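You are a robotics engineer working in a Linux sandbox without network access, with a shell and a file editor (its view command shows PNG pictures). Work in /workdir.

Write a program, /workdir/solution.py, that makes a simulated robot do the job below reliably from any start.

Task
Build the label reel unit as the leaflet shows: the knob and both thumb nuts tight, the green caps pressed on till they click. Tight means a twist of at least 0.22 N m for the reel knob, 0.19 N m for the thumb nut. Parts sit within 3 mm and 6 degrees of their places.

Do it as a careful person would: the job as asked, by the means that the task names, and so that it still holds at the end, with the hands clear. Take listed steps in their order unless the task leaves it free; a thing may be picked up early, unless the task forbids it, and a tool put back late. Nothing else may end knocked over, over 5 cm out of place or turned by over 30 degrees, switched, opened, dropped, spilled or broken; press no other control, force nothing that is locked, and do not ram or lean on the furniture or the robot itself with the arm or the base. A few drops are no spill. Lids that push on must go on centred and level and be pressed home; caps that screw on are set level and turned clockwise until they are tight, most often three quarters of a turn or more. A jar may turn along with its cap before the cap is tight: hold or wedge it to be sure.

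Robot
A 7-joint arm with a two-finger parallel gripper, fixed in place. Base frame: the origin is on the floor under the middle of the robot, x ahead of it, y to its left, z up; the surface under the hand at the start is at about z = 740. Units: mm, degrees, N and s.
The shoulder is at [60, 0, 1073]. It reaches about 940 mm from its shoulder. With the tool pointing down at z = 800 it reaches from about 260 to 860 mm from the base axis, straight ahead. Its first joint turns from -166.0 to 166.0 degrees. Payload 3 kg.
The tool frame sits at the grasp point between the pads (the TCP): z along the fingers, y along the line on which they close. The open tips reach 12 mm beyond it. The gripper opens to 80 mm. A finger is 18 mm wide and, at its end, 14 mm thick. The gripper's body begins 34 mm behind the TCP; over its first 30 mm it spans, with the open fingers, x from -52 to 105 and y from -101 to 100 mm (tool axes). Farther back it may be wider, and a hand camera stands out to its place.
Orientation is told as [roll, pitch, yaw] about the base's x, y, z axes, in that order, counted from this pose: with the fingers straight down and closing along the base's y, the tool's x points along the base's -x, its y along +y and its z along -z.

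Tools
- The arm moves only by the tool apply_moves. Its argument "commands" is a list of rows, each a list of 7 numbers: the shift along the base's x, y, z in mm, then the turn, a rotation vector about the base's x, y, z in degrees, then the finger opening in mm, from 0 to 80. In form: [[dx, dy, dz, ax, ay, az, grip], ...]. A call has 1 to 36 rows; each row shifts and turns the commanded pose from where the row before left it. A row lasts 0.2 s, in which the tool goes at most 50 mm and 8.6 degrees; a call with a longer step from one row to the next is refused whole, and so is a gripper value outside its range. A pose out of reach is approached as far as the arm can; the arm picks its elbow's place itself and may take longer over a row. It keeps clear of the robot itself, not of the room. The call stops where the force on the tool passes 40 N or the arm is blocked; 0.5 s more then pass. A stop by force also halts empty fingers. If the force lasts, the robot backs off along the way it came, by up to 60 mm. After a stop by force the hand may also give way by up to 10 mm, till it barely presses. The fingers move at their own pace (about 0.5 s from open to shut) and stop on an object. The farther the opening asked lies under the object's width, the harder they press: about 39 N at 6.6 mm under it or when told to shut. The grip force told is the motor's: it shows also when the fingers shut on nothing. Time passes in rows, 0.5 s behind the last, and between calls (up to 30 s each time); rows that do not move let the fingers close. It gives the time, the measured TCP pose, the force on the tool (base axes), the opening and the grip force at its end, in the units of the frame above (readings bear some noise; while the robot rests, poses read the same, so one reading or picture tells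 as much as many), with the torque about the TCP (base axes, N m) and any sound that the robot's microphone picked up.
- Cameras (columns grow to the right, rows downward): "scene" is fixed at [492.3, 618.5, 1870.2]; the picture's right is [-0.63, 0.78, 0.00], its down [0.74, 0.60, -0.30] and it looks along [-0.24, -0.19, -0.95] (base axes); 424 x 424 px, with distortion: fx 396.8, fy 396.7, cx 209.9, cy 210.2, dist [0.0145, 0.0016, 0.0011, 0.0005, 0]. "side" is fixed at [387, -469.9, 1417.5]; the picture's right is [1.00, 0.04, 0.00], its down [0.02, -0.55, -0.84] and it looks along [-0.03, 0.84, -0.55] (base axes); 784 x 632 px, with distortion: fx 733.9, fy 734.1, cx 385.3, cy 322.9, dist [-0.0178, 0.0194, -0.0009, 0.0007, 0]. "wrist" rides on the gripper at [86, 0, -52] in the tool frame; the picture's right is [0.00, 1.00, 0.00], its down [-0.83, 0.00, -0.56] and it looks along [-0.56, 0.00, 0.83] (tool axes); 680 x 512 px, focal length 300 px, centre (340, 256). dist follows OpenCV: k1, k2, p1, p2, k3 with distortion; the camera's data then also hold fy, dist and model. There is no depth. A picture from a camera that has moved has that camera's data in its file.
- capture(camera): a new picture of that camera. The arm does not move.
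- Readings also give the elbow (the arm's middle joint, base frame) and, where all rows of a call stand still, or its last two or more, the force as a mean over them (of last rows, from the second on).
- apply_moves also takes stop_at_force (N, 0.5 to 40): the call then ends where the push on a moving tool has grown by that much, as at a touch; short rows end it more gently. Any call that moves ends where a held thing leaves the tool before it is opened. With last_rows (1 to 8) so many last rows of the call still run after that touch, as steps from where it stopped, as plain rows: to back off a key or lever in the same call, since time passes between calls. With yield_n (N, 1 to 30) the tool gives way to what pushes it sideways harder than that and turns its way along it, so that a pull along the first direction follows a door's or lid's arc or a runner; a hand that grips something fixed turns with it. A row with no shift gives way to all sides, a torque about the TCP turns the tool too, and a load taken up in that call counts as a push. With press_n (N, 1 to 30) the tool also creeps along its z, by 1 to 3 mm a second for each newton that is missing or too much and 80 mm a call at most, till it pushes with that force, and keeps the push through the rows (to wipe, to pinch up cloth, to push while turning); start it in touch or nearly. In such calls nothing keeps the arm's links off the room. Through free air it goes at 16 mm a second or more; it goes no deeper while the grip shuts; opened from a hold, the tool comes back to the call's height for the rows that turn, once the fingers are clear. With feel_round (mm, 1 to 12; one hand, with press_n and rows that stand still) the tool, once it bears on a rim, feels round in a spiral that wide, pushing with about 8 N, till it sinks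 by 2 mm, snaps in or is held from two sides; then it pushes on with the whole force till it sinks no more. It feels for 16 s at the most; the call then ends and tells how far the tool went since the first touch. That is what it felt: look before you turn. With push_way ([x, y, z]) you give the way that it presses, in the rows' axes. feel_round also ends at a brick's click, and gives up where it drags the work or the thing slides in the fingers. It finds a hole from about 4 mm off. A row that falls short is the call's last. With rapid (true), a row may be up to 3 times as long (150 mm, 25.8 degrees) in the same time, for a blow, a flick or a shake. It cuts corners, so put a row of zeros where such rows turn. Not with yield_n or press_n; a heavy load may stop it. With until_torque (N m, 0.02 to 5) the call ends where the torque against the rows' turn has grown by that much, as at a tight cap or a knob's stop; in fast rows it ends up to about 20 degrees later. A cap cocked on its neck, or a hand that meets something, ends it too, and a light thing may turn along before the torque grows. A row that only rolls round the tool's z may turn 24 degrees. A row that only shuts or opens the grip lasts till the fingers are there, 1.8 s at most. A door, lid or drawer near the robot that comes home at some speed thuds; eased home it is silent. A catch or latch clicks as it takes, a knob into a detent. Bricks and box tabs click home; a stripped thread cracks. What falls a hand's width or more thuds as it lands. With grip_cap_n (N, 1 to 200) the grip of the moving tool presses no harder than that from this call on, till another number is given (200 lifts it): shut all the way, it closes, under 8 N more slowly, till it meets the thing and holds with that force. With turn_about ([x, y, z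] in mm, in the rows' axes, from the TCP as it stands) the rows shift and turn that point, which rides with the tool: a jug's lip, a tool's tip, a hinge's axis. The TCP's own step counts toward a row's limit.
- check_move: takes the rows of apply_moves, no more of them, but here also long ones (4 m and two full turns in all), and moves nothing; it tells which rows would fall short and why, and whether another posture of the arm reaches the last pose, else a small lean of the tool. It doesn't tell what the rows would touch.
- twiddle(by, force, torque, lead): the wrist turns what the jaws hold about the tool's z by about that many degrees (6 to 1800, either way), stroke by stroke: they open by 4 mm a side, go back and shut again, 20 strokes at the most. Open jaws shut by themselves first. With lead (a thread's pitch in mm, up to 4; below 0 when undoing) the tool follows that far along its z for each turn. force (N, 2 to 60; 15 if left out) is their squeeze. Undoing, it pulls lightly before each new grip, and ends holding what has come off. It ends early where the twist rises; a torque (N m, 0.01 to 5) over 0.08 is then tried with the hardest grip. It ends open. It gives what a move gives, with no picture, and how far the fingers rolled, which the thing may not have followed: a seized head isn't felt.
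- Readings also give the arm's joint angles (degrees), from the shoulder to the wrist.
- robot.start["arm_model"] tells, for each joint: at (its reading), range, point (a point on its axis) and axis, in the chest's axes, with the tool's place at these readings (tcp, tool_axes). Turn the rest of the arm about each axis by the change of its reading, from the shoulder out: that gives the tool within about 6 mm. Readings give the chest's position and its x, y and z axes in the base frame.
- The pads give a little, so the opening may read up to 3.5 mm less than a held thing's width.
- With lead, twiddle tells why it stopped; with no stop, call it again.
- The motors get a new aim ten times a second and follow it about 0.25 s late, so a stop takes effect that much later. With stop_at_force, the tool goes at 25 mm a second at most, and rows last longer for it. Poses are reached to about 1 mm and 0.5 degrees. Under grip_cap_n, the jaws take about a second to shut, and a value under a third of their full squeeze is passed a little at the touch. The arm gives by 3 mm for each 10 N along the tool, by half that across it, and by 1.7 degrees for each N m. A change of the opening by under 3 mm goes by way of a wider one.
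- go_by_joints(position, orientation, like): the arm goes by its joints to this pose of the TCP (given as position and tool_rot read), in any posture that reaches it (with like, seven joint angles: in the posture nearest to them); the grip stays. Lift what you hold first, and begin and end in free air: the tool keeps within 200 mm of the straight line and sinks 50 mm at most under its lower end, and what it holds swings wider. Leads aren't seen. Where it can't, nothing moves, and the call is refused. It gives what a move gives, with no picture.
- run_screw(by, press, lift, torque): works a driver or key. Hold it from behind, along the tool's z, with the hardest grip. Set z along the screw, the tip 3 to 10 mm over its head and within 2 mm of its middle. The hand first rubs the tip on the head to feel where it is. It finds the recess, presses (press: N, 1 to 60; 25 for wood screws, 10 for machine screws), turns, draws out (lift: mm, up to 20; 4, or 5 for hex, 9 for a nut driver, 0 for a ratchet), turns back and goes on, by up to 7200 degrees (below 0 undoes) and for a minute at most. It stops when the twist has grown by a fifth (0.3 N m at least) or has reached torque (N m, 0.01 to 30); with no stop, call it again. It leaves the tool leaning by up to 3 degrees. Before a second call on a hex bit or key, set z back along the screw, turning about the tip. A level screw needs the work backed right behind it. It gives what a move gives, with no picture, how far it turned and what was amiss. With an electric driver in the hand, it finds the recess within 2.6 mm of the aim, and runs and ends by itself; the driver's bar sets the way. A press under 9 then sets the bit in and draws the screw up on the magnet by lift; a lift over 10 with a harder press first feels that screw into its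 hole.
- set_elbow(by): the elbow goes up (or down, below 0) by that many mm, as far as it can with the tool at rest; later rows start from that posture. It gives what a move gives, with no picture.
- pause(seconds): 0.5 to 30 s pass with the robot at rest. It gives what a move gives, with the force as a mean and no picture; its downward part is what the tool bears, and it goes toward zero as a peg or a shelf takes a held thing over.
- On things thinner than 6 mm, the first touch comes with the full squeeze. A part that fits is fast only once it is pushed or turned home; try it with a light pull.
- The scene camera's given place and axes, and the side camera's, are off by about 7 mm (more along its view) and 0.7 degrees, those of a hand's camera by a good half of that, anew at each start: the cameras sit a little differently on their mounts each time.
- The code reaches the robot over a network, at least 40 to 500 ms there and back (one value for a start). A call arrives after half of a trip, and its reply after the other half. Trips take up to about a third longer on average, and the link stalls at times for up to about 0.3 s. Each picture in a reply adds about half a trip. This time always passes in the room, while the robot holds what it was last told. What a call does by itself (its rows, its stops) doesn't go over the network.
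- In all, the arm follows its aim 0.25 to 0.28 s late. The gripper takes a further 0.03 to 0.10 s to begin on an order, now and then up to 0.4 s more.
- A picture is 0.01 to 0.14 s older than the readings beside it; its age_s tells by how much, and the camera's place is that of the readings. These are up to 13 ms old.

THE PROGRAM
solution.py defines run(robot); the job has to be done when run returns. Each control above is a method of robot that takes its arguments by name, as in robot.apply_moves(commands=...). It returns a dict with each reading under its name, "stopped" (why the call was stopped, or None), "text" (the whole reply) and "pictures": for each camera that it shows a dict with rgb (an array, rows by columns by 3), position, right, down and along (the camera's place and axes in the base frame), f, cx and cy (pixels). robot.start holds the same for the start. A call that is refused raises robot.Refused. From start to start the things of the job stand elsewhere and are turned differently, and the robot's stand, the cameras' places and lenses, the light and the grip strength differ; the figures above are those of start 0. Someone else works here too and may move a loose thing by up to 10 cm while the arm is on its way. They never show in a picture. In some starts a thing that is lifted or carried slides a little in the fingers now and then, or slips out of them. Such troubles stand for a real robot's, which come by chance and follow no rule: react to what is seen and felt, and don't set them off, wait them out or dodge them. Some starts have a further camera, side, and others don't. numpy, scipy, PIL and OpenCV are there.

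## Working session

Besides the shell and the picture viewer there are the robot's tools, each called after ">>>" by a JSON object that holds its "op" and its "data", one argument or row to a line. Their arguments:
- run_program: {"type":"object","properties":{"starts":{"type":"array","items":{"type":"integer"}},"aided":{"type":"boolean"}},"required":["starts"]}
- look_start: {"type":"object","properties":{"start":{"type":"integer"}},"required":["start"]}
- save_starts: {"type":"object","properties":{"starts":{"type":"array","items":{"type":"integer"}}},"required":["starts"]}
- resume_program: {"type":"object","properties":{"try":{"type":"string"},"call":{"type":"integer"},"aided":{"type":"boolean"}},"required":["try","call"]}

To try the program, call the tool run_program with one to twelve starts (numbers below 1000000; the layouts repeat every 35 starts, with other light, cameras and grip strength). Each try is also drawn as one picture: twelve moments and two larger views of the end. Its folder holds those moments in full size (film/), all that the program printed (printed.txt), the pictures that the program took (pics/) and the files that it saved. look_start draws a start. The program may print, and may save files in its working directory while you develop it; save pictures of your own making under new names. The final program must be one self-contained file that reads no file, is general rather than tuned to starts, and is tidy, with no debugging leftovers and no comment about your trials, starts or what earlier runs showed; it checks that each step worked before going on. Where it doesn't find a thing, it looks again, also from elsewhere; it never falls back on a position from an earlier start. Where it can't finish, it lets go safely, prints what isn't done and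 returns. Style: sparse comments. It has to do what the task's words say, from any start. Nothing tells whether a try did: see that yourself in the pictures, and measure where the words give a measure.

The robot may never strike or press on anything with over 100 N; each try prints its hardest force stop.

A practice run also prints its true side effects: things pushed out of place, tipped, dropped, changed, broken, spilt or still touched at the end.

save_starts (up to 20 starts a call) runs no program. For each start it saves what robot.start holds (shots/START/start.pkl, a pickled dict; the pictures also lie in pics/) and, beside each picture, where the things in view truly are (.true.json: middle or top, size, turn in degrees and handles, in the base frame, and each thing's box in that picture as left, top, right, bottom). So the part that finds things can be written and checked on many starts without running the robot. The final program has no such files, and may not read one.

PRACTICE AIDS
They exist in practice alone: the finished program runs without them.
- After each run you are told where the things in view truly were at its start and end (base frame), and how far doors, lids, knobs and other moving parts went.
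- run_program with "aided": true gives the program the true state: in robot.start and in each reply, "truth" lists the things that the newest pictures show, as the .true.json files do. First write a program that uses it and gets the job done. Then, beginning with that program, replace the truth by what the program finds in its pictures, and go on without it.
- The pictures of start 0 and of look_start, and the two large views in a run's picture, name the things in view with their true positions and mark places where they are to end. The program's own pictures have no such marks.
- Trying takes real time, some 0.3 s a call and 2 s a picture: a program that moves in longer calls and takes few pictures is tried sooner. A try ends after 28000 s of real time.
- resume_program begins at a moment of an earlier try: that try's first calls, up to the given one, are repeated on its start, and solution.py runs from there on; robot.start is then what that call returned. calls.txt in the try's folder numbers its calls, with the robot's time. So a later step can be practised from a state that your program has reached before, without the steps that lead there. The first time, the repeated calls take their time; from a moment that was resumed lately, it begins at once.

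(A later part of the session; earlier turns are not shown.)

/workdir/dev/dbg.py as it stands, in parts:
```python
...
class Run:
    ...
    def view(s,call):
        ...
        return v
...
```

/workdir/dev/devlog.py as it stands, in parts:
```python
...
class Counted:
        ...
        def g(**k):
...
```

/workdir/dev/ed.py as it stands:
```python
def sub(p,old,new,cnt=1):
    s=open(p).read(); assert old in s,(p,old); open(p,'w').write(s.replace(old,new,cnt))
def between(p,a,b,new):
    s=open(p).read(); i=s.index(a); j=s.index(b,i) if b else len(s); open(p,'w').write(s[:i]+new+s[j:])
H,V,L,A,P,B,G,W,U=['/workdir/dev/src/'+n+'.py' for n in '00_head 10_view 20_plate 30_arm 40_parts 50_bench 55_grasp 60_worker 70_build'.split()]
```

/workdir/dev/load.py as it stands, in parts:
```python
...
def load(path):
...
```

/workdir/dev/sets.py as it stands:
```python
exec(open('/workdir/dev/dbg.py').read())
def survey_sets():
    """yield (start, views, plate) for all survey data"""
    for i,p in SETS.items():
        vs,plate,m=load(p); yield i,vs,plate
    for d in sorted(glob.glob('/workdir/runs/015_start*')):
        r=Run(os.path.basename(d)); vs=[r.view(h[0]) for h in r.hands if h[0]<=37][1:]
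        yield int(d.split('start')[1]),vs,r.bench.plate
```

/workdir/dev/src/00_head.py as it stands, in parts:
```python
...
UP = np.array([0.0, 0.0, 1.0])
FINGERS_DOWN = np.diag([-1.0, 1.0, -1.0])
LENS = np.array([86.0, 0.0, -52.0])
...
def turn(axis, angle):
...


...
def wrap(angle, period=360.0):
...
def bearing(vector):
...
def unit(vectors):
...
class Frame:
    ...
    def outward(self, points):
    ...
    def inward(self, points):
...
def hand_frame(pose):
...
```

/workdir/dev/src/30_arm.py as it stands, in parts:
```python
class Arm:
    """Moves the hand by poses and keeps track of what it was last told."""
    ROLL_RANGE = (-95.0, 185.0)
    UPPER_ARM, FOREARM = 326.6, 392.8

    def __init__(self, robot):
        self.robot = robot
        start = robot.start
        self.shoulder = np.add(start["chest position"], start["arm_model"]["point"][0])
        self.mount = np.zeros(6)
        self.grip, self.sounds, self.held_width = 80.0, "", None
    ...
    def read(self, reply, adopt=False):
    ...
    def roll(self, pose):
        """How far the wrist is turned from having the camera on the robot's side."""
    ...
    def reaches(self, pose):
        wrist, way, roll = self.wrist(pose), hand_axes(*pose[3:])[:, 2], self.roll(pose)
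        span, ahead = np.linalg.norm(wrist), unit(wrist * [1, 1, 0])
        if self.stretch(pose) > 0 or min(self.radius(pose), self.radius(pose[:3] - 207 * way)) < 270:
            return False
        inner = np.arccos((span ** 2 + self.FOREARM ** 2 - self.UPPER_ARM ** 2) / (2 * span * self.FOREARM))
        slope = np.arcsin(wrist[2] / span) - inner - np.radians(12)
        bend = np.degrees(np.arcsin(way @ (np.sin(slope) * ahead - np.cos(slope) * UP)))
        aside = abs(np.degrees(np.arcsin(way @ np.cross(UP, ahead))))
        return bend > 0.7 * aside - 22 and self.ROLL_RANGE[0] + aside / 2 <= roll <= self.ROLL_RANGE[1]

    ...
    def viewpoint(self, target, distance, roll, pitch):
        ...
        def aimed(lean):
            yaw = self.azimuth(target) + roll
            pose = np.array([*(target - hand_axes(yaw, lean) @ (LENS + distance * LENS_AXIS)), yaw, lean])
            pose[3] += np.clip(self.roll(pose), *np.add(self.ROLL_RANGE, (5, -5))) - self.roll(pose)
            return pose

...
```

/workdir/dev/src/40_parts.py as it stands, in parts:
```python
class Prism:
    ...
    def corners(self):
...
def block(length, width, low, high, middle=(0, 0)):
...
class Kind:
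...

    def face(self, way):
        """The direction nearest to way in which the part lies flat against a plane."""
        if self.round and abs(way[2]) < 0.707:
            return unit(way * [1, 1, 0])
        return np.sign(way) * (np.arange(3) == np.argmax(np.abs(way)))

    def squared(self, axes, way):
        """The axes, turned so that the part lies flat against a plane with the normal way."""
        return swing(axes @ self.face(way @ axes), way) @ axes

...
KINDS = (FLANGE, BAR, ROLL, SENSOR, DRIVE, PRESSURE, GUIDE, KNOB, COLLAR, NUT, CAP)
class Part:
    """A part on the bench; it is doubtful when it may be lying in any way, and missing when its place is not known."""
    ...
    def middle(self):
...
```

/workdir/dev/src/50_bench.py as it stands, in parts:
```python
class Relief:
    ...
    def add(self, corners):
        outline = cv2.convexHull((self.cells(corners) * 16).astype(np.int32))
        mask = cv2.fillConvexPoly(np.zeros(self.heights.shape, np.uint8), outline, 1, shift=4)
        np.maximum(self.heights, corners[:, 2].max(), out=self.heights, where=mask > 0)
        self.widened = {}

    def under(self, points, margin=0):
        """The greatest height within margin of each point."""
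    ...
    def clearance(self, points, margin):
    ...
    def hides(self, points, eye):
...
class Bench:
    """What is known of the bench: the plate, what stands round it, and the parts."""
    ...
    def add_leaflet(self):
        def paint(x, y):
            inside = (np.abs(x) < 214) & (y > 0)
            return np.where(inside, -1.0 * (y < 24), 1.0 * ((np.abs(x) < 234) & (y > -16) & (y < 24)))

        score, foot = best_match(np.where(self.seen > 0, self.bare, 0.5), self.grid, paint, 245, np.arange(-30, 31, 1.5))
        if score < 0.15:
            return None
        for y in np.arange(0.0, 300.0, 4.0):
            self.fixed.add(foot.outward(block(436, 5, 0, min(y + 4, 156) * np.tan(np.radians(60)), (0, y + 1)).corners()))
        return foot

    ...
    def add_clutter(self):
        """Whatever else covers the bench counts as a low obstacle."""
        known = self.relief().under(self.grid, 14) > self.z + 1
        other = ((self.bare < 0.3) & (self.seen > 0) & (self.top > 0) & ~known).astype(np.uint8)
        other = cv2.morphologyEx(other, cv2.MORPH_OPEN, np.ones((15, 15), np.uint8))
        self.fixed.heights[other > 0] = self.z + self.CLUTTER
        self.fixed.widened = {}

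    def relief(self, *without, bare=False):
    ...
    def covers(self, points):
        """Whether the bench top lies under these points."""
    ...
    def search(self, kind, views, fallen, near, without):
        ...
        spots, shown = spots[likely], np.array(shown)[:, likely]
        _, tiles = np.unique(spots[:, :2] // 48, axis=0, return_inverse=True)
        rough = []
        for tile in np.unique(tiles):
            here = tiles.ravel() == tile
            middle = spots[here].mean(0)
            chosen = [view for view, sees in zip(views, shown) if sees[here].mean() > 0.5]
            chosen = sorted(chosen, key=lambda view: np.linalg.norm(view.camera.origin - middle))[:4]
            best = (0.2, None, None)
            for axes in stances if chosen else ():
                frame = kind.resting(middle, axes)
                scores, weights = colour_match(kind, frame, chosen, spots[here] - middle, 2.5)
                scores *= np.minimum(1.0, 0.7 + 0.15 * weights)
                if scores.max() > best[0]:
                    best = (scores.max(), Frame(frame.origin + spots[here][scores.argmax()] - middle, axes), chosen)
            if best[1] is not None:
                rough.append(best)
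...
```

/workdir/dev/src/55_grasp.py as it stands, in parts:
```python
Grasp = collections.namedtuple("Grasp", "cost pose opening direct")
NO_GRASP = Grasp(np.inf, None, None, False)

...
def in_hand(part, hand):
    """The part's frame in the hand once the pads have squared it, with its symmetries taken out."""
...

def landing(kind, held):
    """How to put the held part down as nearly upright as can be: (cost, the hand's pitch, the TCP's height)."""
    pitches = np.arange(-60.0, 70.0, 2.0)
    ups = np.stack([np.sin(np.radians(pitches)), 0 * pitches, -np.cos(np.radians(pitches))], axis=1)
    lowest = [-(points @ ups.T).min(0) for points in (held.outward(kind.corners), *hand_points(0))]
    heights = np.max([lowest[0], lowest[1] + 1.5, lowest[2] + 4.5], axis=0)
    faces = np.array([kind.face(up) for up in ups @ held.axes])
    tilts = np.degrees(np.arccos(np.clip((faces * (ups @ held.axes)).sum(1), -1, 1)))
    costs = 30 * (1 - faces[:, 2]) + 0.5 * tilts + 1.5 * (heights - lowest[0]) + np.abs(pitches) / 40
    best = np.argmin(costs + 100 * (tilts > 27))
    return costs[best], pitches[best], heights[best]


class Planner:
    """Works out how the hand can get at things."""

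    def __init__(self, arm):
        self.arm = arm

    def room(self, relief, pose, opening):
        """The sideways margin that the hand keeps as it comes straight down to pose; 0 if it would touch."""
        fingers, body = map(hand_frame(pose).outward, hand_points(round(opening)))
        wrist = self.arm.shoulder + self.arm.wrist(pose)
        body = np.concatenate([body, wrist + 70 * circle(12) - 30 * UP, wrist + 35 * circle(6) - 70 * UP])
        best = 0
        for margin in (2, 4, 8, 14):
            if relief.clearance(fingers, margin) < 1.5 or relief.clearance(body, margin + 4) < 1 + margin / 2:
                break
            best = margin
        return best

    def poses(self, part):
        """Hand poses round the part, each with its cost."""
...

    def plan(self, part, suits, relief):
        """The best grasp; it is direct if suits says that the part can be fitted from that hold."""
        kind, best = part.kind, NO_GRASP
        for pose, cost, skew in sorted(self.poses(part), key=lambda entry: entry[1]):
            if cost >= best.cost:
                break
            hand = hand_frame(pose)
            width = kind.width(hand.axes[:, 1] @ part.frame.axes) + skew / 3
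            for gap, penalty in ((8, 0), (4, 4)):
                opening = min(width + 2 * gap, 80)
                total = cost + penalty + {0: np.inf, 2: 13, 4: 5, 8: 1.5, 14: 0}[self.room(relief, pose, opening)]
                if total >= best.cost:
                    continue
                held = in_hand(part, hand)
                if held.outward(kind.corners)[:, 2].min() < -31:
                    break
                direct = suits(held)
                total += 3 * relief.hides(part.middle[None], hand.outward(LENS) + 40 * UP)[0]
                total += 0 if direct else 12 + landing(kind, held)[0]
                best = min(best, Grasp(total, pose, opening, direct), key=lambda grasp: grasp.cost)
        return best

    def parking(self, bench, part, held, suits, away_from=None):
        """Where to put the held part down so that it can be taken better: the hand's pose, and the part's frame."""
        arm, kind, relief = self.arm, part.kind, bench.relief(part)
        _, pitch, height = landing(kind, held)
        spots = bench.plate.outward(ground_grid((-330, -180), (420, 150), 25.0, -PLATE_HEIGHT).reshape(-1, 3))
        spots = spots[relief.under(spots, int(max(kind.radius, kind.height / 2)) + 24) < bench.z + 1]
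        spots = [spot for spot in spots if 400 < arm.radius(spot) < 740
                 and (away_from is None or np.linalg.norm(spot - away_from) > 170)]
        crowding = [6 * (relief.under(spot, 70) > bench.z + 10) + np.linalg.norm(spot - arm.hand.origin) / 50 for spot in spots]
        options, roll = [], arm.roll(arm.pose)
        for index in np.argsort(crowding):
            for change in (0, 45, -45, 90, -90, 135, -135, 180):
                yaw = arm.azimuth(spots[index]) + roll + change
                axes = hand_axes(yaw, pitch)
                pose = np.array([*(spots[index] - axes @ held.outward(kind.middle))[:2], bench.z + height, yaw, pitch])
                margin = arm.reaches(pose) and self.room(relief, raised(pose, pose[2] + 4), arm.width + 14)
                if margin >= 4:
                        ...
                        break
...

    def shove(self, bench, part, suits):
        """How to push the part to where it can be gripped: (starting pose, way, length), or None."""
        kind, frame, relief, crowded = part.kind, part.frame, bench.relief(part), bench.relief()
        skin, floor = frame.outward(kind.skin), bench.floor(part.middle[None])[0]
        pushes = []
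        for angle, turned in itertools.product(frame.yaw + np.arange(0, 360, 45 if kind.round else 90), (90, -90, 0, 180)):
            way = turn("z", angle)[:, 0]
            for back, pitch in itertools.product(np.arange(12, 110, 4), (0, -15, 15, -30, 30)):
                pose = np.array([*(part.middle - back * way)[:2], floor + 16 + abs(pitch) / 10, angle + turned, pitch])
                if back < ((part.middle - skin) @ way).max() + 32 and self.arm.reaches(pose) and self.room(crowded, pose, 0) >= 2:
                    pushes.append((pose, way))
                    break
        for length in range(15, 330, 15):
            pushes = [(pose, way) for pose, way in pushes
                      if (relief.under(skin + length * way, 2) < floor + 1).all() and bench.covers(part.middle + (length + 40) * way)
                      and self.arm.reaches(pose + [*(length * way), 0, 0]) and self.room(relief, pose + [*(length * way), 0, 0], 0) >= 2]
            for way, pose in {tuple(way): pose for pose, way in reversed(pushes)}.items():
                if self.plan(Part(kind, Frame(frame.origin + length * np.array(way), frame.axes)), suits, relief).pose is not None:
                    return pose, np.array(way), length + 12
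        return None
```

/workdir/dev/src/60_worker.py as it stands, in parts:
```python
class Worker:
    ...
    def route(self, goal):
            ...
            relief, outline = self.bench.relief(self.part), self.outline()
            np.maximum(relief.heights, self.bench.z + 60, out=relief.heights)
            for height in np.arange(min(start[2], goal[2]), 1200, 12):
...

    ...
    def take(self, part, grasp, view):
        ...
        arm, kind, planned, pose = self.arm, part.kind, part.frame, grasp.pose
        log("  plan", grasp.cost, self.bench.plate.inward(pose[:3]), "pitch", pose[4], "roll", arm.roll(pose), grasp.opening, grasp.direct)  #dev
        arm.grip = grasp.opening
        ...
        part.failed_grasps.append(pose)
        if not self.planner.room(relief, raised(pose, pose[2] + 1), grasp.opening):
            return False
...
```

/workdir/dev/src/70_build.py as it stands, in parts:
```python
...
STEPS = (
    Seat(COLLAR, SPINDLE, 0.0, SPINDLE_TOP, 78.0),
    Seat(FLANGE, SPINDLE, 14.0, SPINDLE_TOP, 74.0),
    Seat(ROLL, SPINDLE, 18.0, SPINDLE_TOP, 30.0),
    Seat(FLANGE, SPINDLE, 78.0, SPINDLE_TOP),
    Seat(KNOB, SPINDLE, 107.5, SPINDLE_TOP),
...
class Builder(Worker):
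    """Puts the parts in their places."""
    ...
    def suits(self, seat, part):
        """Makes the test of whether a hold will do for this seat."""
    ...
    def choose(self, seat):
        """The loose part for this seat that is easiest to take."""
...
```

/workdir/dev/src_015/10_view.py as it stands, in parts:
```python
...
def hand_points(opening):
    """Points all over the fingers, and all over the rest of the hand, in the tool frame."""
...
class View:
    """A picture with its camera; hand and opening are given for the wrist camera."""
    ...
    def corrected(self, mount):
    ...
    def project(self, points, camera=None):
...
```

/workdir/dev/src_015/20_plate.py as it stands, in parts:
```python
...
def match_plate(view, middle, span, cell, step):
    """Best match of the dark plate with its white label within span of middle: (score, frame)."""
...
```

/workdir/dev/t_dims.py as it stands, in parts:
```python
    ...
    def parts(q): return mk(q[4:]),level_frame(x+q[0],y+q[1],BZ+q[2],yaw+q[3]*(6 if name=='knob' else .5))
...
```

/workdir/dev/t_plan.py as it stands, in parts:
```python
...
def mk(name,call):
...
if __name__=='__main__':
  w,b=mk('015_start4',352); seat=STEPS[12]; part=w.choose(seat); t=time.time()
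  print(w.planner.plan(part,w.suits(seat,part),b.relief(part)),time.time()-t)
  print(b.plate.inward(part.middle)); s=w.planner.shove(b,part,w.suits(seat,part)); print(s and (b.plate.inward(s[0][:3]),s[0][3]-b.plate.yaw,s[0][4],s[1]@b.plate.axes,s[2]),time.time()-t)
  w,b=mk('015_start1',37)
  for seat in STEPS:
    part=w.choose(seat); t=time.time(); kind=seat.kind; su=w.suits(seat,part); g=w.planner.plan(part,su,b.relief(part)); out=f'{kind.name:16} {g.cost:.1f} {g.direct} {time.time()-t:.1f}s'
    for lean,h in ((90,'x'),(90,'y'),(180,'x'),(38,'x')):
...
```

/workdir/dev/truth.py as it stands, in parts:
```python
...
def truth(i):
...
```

```bash
cd /workdir; python3 - <<'E'
exec(open('/workdir/dev/ed.py').read())
between(G,'def landing(','class Planner','''def landing(kind, held):
    """How to put the held part down as nearly upright as can be: (cost, the hand's pitch, the TCP's height)."""
    pitches = np.arange(-60.0, 65.0, 2.0)
    ups = np.stack([np.sin(np.radians(pitches)), 0 * pitches, -np.cos(np.radians(pitches))], axis=1)
    part, fingers, body = (-(points @ ups.T).min(0) for points in (held.outward(kind.corners), *hand_points(0)))
    heights = np.max([part, fingers + 1.5, body + 4.5], axis=0)
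    ups = ups @ held.axes
    faces = kind.face(ups)
    tilts = np.degrees(np.arccos(np.clip((faces * ups).sum(1), -1, 1)))
    costs = 40 * (1 - faces[:, 2]) + np.minimum(tilts / 4 + tilts ** 2 / 30, 35) + 1.5 * (heights - part) + np.abs(pitches) / 20
    best = np.argmin(costs + 100 * (tilts > 27))
    return costs[best], pitches[best], heights[best]


''')
between(P,'    def face(self','    def squared','''    def face(self, ways):
        """The direction nearest to each way in which the part lies flat against a plane."""
        if self.round:
            return unit(ways * np.where(np.abs(ways[..., 2:]) < 0.707, [1, 1, 0], [0, 0, 1]))
        return np.sign(ways) * (np.arange(3) == np.argmax(np.abs(ways), axis=-1)[..., None])

''')
between(G,'    def plan(self','    def parking','''    def plan(self, part, suits, relief):
        """The best grasp; one that does not suit the part's seat costs more, as the part must be put down again."""
        kind, best = part.kind, NO_GRASP
        for pose, cost, skew in sorted(self.poses(part), key=lambda entry: entry[1]):
            if cost >= best.cost:
                break
            hand = hand_frame(pose)
            held, width = in_hand(part, hand), kind.width(hand.axes[:, 1] @ part.frame.axes) + skew / 3
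            if held.outward(kind.corners)[:, 2].min() < -31:
                continue
            cost += 0 if suits(held) else 12 + landing(kind, held)[0]
            cost += 3 * relief.hides(part.middle[None], hand.outward(LENS) + 40 * UP)[0]
            for gap, total in ((8, cost), (4, cost + 4)):
                opening = min(width + 2 * gap, 80)
                if total < best.cost:
                    total += {0: np.inf, 2: 13, 4: 5, 8: 1.5, 14: 0}[self.room(relief, pose, opening)]
                    best = min(best, Grasp(total, pose, opening), key=lambda grasp: grasp.cost)
        return best

''')
sub(G,'"cost pose opening direct"','"cost pose opening"'); sub(G,'None, None, False)','None, None)')
sub(W,', grasp.opening, grasp.direct)',', grasp.opening)')
sub(G,'''relief.clearance(body, margin + 4) < 1 + margin / 2:''','''relief.clearance(body, margin + 3) < 2 + margin / 3:''')
between(G,'    def shove(self',None,'''    def shove(self, bench, part, suits):
        """How to push the part to where it can be gripped: (starting pose, way, length), or None."""
        kind, frame, relief, crowded = part.kind, part.frame, bench.relief(part), bench.relief()
        skin, floor = frame.outward(kind.skin), bench.floor(part.middle[None])[0]
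        pushes = collections.defaultdict(list)
        for angle in frame.yaw + np.arange(0, 360, 45 if kind.round else 90):
            way = turn("z", angle)[:, 0]
            for pitch, turned, gap in itertools.product(sorted(np.arange(-30, 31, 2.5), key=abs), (90, -90, 0, 180), (22, 32)):
                place = part.middle - (((part.middle - skin) @ way).max() + gap) * way
                pose = np.array([*place[:2], floor + 18 + abs(pitch) / 10, angle + turned, pitch])
                if self.arm.reaches(pose) and self.room(crowded, pose, 0):
                    pushes[angle].append(pose)
        for length, angle in itertools.product(range(15, 330, 15), pushes):
            step = length * turn("z", angle)[:, 0]
            if (relief.under(skin + step, 2) > floor + 1).any() or not bench.covers(part.middle + step + 40 * unit(step)):
                pushes[angle] = []
            pushes[angle] = [pose for pose in pushes[angle]
                             if self.arm.reaches(pose + [*step, 0, 0]) and self.room(relief, pose + [*step, 0, 0], 0)]
            if pushes[angle] and self.plan(Part(kind, Frame(frame.origin + step, frame.axes)), suits, relief).pose is not None:
                return pushes[angle][0], unit(step), length + 20
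        return None
''')
E
sed -i 's/{g.direct} //' dev/t_plan.py; sed -i "s/  w,b=mk('015_start4',352); seat/  for c in (37,352):\n   w,b=mk('015_start4',c); seat/; s/^  print(w.planner.plan/   print(w.planner.plan/; s/^  print(b.plate.inward(part/   print(b.plate.inward(part/" dev/t_plan.py; python3 dev/t_plan.py;  python3 -c "
exec(open('dev/dbg.py').read())
b=Run('015_start4').bench
print([(y,float(b.fixed.under(b.plate.outward([0,y,0])))-b.z) for y in range(176,230,6)])"
```

```text
Grasp(cost=inf, pose=None, opening=None) 0.9979221820831299
[ 16.69 114.82 -13.  ]
None 4.952993392944336
Grasp(cost=inf, pose=None, opening=None) 0.892103910446167
[ 16.69 114.82 -13.  ]
None 1.5850090980529785
spacer collar    0.7 1.5s | 90x c39 p-30>48 lean12 drop5.0 0.9s
reel flange      0.0 1.2s
label roll       0.0 1.4s | 90x c22 p-25>64 lean1 drop0.0 1.7s
reel flange      0.1 1.5s
reel knob        0.0 1.5s | 90x c30 p-30>48 lean12 drop0.0 1.0s | 180x c81 p-15>54 lean111 drop0.9 4.5s | 38x c14 p35>-2 lean0 drop0.0 1.9s
pressure roller  0.0 1.4s | 90x c23 p-25>64 lean1 drop0.0 1.5s
drive roller     2.5 0.8s | 90x c23 p-25>64 lean1 drop0.0 1.8s
label sensor     3.8 0.3s | 90x c22 p-25>64 lean1 drop0.0 1.4s | 90y c41 p30>-42 lean18 drop1.2 1.6s | 180x c64 p-35>52 lean93 drop-0.0 1.8s
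guide roller     0.0 1.1s | 90x c24 p-25>64 lean1 drop0.0 2.0s
guide roller     3.7 1.0s | 90x c24 p-25>64 lean1 drop0.0 2.0s
shaft cap        0.1 1.5s | 90x c42 p-25>48 lean17 drop3.7 1.1s | 180x c82 p-25>48 lean107 drop3.8 3.2s
shaft cap        5.0 1.5s | 90x c42 p-25>48 lean17 drop3.7 0.7s | 180x c82 p-25>48 lean107 drop3.8 2.7s
bearing bar      0.7 0.2s | 90x c53 p0>0 lean90 drop0.0 0.3s
thumb nut        0.0 1.4s | 90x c35 p-30>48 lean12 drop2.5 2.2s | 180x c95 p0>0 lean180 drop0.0 8.9s | 38x c18 p0>38 lean0 drop-0.0 3.0s
thumb nut        0.1 1.4s | 90x c35 p-30>48 lean12 drop2.5 1.3s | 180x c95 p0>0 lean180 drop0.0 6.9s | 38x c18 p0>38 lean0 drop-0.0 3.3s
[(176, np.float64(-0.143520207702295)), (182, np.float64(-0.143520207702295)), (188, np.float64(13.856479792297705)), (194, np.float64(20.856479792297705)), (200, np.float64(34.856479792297705)), (206, np.float64(41.356479792297705)), (212, np.float64(55.356479792297705)), (218, np.float64(62.356479792297705)), (224, np.float64(76.3564797922977))]
```

```bash
cd /workdir; python3 - <<'E'
exec(open('/workdir/dev/ed.py').read())
sub(G,'''        for margin in (2, 4, 8, 14):
            if relief.clearance(fingers, margin) < 1.5 or relief.clearance(body, margin + 3) < 2 + margin / 3:''','''        for margin, wider in ((2, 3), (4, 7), (8, 11), (14, 17)):
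            if relief.clearance(fingers, margin) < 1.5 or relief.clearance(body, wider) < 2 + margin / 3:''')
sub(G,'costs = 40 * (1','costs = 60 * (1')
sub(G,'''            for pitch, turned, gap in itertools.product(sorted(np.arange(-30, 31, 2.5), key=abs), (90, -90, 0, 180), (22, 32)):
                place = part.middle - (((part.middle - skin) @ way).max() + gap) * way
''','''            back = ((part.middle - skin) @ way).max() + (22 if part.middle[2] < floor + 13 else 32)
            for aside, pitch, turned in itertools.product((0, 3, -3, 6, -6), sorted(np.arange(-30, 31, 2.5), key=abs), (90, -90, 0, 180)):
                place = part.middle - back * way + aside * np.cross(UP, way)
''')
sub(B,'''        for y in np.arange(0.0, 300.0, 4.0):
            self.fixed.add(foot.outward(block(436, 5, 0, min(y + 4, 156) * np.tan(np.radians(60)), (0, y + 1)).corners()))
''','''        x, y, _ = np.moveaxis(foot.inward(self.grid), -1, 0)
        heights = np.clip(y + 2.5, 0, 156) * np.tan(np.radians(60)) * (np.abs(x) < 218) * (y < 300)
        self.fixed.raise_to(self.z + heights)
''')
sub(B,'''        np.maximum(self.heights, corners[:, 2].max(), out=self.heights, where=mask > 0)
        self.widened = {}
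''','''        self.raise_to(corners[:, 2].max(), mask > 0)

    def raise_to(self, heights, where=True):
        np.maximum(self.heights, heights, out=self.heights, where=where)
        self.widened = {}
''')
sub(B,'''        self.fixed.heights[other > 0] = self.z + self.CLUTTER
        self.fixed.widened = {}
''','''        self.fixed.raise_to(self.z + self.CLUTTER, other > 0)
''')
sub(W,'np.maximum(relief.heights, self.bench.z + 60, out=relief.heights)','relief.raise_to(self.bench.z + 60)')
E
cat > dev/t_shove.py <<'E'
exec(open('/workdir/dev/t_plan.py').read().split("if __name__")[0])
r=Run('015_start4'); vs=[r.view(h[0]) for h in r.hands if h[0]<=37][1:]
w,b0=mk('015_start4',37); b=w.bench=Bench(b0.plate,vs); b.parts=b0.parts; print(b.plate.inward(b.leaflet.origin),b.leaflet.yaw-b.plate.yaw)
seat=STEPS[12]; part=w.choose(seat); print(part.frame.yaw-b.plate.yaw)
for late in (0,1):
  if late: b.parts=mk('015_start4',352)[1].parts; part=w.choose(seat)
  t=time.time(); s=w.planner.shove(b,part,lambda h:True); print(s and (b.plate.inward(s[0][:3]),s[0][3]-b.plate.yaw,s[0][4],s[1]@b.plate.axes,s[2]),time.time()-t)
  crowded=b.relief(); rel=b.relief(part)
  for x in (-67,0,30,100,150):
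    print(x,[(dy,p) for dy in (0,3,6) for p in np.arange(0,20,2.5).tolist() if w.planner.room(rel,np.array([*b.plate.outward([x,115+dy,-1]),b.plate.yaw-90,p]),0) and w.arm.reaches(np.array([*b.plate.outward([x,115+dy,-1]),b.plate.yaw-90,p]))],w.arm.roll(np.array([*b.plate.outward([x,115,-1]),b.plate.yaw-90,0])))
E
python3 dev/t_shove.py
```

```text
[-74. 186. -20.] 8.668621376273222e-13
183.62145278568335
None 2.714332103729248
-67 [(0, 2.5), (0, 5.0), (0, 7.5), (0, 10.0), (0, 12.5), (0, 15.0), (0, 17.5), (3, 5.0), (3, 7.5), (3, 10.0), (3, 12.5), (3, 15.0), (3, 17.5), (6, 5.0), (6, 7.5), (6, 10.0), (6, 12.5), (6, 15.0), (6, 17.5)] 177.1750528395936
0 [(0, 2.5), (0, 5.0), (0, 7.5), (0, 10.0), (0, 12.5), (0, 15.0), (0, 17.5), (3, 5.0), (3, 7.5), (3, 10.0), (3, 12.5), (3, 15.0), (3, 17.5), (6, 5.0), (6, 7.5), (6, 10.0), (6, 12.5), (6, 15.0), (6, 17.5)] 182.16274707620278
30 [(0, 2.5), (0, 5.0), (0, 7.5), (3, 5.0), (3, 7.5), (3, 10.0), (6, 5.0), (6, 7.5), (6, 10.0), (6, 12.5), (6, 15.0)] 184.38994636858132
100 [] 189.52433987514212
150 [] 193.104306471545
None 1.183260440826416
-67 [] 177.1750528395936
0 [(0, 2.5), (0, 5.0), (0, 7.5), (0, 10.0), (3, 5.0), (3, 7.5), (3, 10.0), (3, 12.5), (6, 5.0), (6, 7.5), (6, 10.0), (6, 12.5)] 182.16274707620278
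30 [(0, 2.5), (0, 5.0), (3, 5.0), (3, 7.5), (6, 5.0), (6, 7.5)] 184.38994636858132
100 [] 189.52433987514212
150 [] 193.104306471545
```

```bash
cd /workdir; python3 - <<'E'
exec(open('/workdir/dev/ed.py').read())
sub(A,'ROLL_RANGE = (-95.0, 185.0)','ROLL_RANGE = (-95.0, 197.0)')
sub(A,'self.ROLL_RANGE[0] + aside / 2 <= roll <= self.ROLL_RANGE[1]','self.ROLL_RANGE[0] + aside / 2 <= roll <= self.ROLL_RANGE[1] - aside / 2')
sub(A,'np.add(self.ROLL_RANGE, (5, -5))','np.add(self.ROLL_RANGE, (5, -15))')
E
python3 dev/t_shove.py | cut -c1-200
```

```text
[-74. 186. -20.] 8.668621376273222e-13
183.62145278568335
None 6.1031334400177
-67 [(0, 2.5), (0, 5.0), (0, 7.5), (0, 10.0), (0, 12.5), (0, 15.0), (0, 17.5), (3, 5.0), (3, 7.5), (3, 10.0), (3, 12.5), (3, 15.0), (3, 17.5), (6, 5.0), (6, 7.5), (6, 10.0), (6, 12.5), (6, 15.0), (6, 
0 [(0, 2.5), (0, 5.0), (0, 7.5), (0, 10.0), (0, 12.5), (0, 15.0), (0, 17.5), (3, 5.0), (3, 7.5), (3, 10.0), (3, 12.5), (3, 15.0), (3, 17.5), (6, 5.0), (6, 7.5), (6, 10.0), (6, 12.5), (6, 15.0), (6, 17
30 [(0, 2.5), (0, 5.0), (0, 7.5), (3, 5.0), (3, 7.5), (3, 10.0), (6, 5.0), (6, 7.5), (6, 10.0), (6, 12.5), (6, 15.0)] 184.38994636858132
100 [(0, 2.5), (0, 5.0), (0, 7.5), (3, 5.0), (3, 7.5), (3, 10.0), (6, 5.0), (6, 7.5), (6, 10.0), (6, 12.5), (6, 15.0)] 189.52433987514212
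150 [] 193.104306471545
None 4.1050262451171875
-67 [] 177.1750528395936
0 [(0, 2.5), (0, 5.0), (0, 7.5), (0, 10.0), (3, 5.0), (3, 7.5), (3, 10.0), (3, 12.5), (6, 5.0), (6, 7.5), (6, 10.0), (6, 12.5)] 182.16274707620278
30 [(0, 2.5), (0, 5.0), (3, 5.0), (3, 7.5), (6, 5.0), (6, 7.5)] 184.38994636858132
100 [(0, 2.5), (0, 5.0), (3, 5.0), (3, 7.5), (6, 5.0), (6, 7.5)] 189.52433987514212
150 [(0, 2.5), (0, 5.0), (0, 7.5), (0, 10.0), (0, 12.5), (0, 15.0), (0, 17.5), (3, 5.0), (3, 7.5), (3, 10.0), (3, 12.5), (3, 15.0), (3, 17.5), (6, 5.0), (6, 7.5), (6, 10.0), (6, 12.5), (6, 15.0), (6, 
```

```bash
cd /workdir
cat > dev/synth.py <<'E'
# synthetic benches for all 35 layouts from start pictures + truth
exec(open('/workdir/dev/dbg.py').read())
KN={k.name:k for k in KINDS}; out={}
for i in range(35):
    s=pickle.load(open(f'/workdir/shots/{i}/start.pkl','rb')); vs=[]
    for n,p in s['pictures'].items():
        v=View(p,Frame(s['position'],turn('xyz',s['tool_rot'])@FINGERS_DOWN) if n=='wrist' else None)
        T=[t for t in json.load(open(f'/workdir/shots/{i}/pics/000_{n}.true.json'))['things'] if 'box' in t and max(t['size'])<70 and min(t['box'])>2 and t['box'][2]<v.rgb.shape[1]-3 and t['box'][3]<v.rgb.shape[0]-3]
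        if len(T)>=4:
            X=np.array([t['centre'] for t in T]); u=np.array([(np.add(t['box'][:2],t['box'][2:]))/2-.5 for t in T])
            f=least_squares(lambda m:np.r_[(v.project(X,v.corrected(m))-u).ravel(),m*[.1,.1,.1,1,1,1]],np.zeros(6),loss='soft_l1'); v.camera=v.corrected(f.x)
        vs.append(v)
    c=np.mean([t['centre'] for t in truth(i)],0); best=[]
    for v in vs:
        sc,pl=match_plate(v,c,260,4.0,4)
        if pl is not None: sc,pl=match_plate(v,pl.origin,30,2.5,1.5); best.append((sc*(abs(wrap(pl.yaw+90-bearing(pl.origin)))<40),pl))
    sc,pl=max(best,key=lambda g:g[0]); pl.origin[2]=760
    b=Bench(pl,vs); lf=b.leaflet
    out[i]=dict(plate=(pl.origin,pl.axes),leaflet=lf and (lf.origin,lf.axes))
    bar=[t for t in truth(i) if 'bar' in t['name']][0]
    print(i,round(sc,2),pl.origin[:2].round(),round(pl.yaw),'leaf',lf and (pl.inward(lf.origin)[:2],round(lf.yaw-pl.yaw)),'bar',pl.inward(bar['centre'])[:2].round(),round(wrap(bar['yaw']-pl.yaw,180)),len(truth(i)))
pickle.dump(out,open('/workdir/dev/synth.pkl','wb'))
E
python3 dev/synth.py
```

```text
0 0.67 [316. 485.] -45 leaf (array([ 14., 178.]), -3) bar [  -3. -160.] 38 16
1 0.7 [562. 307.] -45 leaf (array([ -4., 172.]), -1) bar [ 287. -194.] -2 15
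2 0.69 [383. 483.] -45 leaf (array([  2., 180.]), 0) bar [  58. -198.] -32 16
3 0.67 [524. 412.] -45 leaf (array([-36., 146.]), -3) bar [ -30. -169.] 78 15
4 0.77 [711. -33.] -88 leaf (array([-76., 190.]), 0) bar [ 17. 118.] 2 16
5 0.72 [527. 338.] -45 leaf (array([ 22., 186.]), 0) bar [  78. -160.] 18 15
6 0.69 [525. 269.] -45 leaf (array([-14., 176.]), 2) bar [  65. -204.] 1 15
7 0.69 [564. 221.] -90 leaf (array([-48., 152.]), -3) bar [-121. -194.] 22 16
8 0.68 [525. 413.] -45 leaf (array([ 38., 178.]), 3) bar [  88. -144.] -63 15
9 0.8 [232. 611.] 2 leaf (array([ 14., 186.]), -1) bar [  44. -177.] -18 15
10 0.66 [418. 378.] -45 leaf (array([ 42., 138.]), -1) bar [-191.   71.] -4 16
11 0.72 [491. 376.] -45 leaf (array([ 44., 174.]), 2) bar [ 108. -191.] -8 15
12 0.77 [614. -28.] -90 leaf (array([ 24., 178.]), 0) bar [-115. -177.] 16 16
13 0.7 [489. 448.] -45 leaf (array([ 46., 158.]), 0) bar [   9. -158.] 59 15
14 0.72 [458. 552.] -45 leaf (array([ 34., 182.]), 2) bar [ -86. -179.] -38 15
15 0.75 [613. -79.] -88 leaf (array([ 60., 190.]), -2) bar [ -58. -158.] 70 16
16 0.67 [560. 446.] -45 leaf (array([ 56., 156.]), -4) bar [  52. -136.] 13 15
17 0.67 [454. 412.] -45 leaf (array([-22., 172.]), 2) bar [ -20. -180.] -54 16
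18 0.75 [457. 483.] -45 leaf (array([ 22., 190.]), 0) bar [   2. -178.] 49 15
19 0.74 [665. -28.] -90 leaf (array([ 44., 176.]), 2) bar [ -38. -185.] 86 16
20 0.71 [383. 484.] -45 leaf (array([106., 172.]), -4) bar [  -7. -137.] -75 15
21 0.77 [489. 445.] -45 leaf (array([  0., 184.]), 2) bar [ -78. -225.] 18 15
22 0.71 [527. 339.] -45 leaf (array([ -4., 158.]), 6) bar [   7. -162.] 23 15
23 0.77 [664.  16.] -92 leaf (array([-22., 188.]), 0) bar [  68. -172.] -82 15
24 0.71 [564. 445.] -45 leaf (array([ 12., 186.]), -1) bar [  41. -148.] -34 15
25 0.65 [523. 342.] -45 leaf (array([-18., 172.]), -1) bar [ 102. -195.] 6 15
26 0.73 [525. 411.] -45 leaf (array([ 28., 184.]), 0) bar [  83. -177.] 71 15
27 0.63 [312. 555.] -45 leaf (array([ -0., 178.]), 0) bar [ -16. -103.] 15 16
28 0.64 [383. 482.] -45 leaf (array([-32., 180.]), -3) bar [  63. -119.] 0 15
29 0.69 [558. 307.] -45 leaf (array([ 22., 166.]), 2) bar [ -15. -164.] -16 15
30 0.7 [492. 374.] -45 leaf (array([-18., 186.]), 2) bar [  14. -176.] 75 15
31 0.68 [491. 377.] -45 leaf (array([ -4., 186.]), 0) bar [ -47. -169.] 72 15
32 0.71 [491. 374.] -45 leaf (array([-16., 166.]), -4) bar [  16. -108.] -4 15
33 0.71 [527. 410.] -45 leaf (array([-20., 190.]), 2) bar [ -62. -104.] 6 15
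34 0.71 [667.  19.] -92 leaf (array([-108.,  174.]), 1) bar [ 319. -205.] -9 16
```

```bash
cd /workdir; wc -l dev/src/*.py; ls dev
```

```text
  102 dev/src/00_head.py
  140 dev/src/10_view.py
  104 dev/src/20_plate.py
  179 dev/src/30_arm.py
  224 dev/src/40_parts.py
  259 dev/src/50_bench.py
  165 dev/src/55_grasp.py
  331 dev/src/60_worker.py
  262 dev/src/70_build.py
 1766 total
ba.pkl
ba.py
ba2.py
build.py
collect.py
dbg.py
devlog.py
ed.py
l11.png
l14.png
l16.png
l19.png
l21.png
l23.png
l7.png
lg.sh
load.py
ov.py
scenes0.png
scenes1.png
scenes2.png
sets.py
src
src_015
synth.pkl
synth.py
t.png
t2.png
t6.py
t_cal.py
t_close.py
t_col.py
t_collar.png
t_det.py
t_dims.py
t_knob.png
t_lay.py
t_misc.py
t_plan.py
t_plate.py
t_shove.py
tri.py
truth.py
viz.py
x1.py
x2.py
x3.py
x4.py
x5.py
xexp.py
xlib.py
xres.py
```

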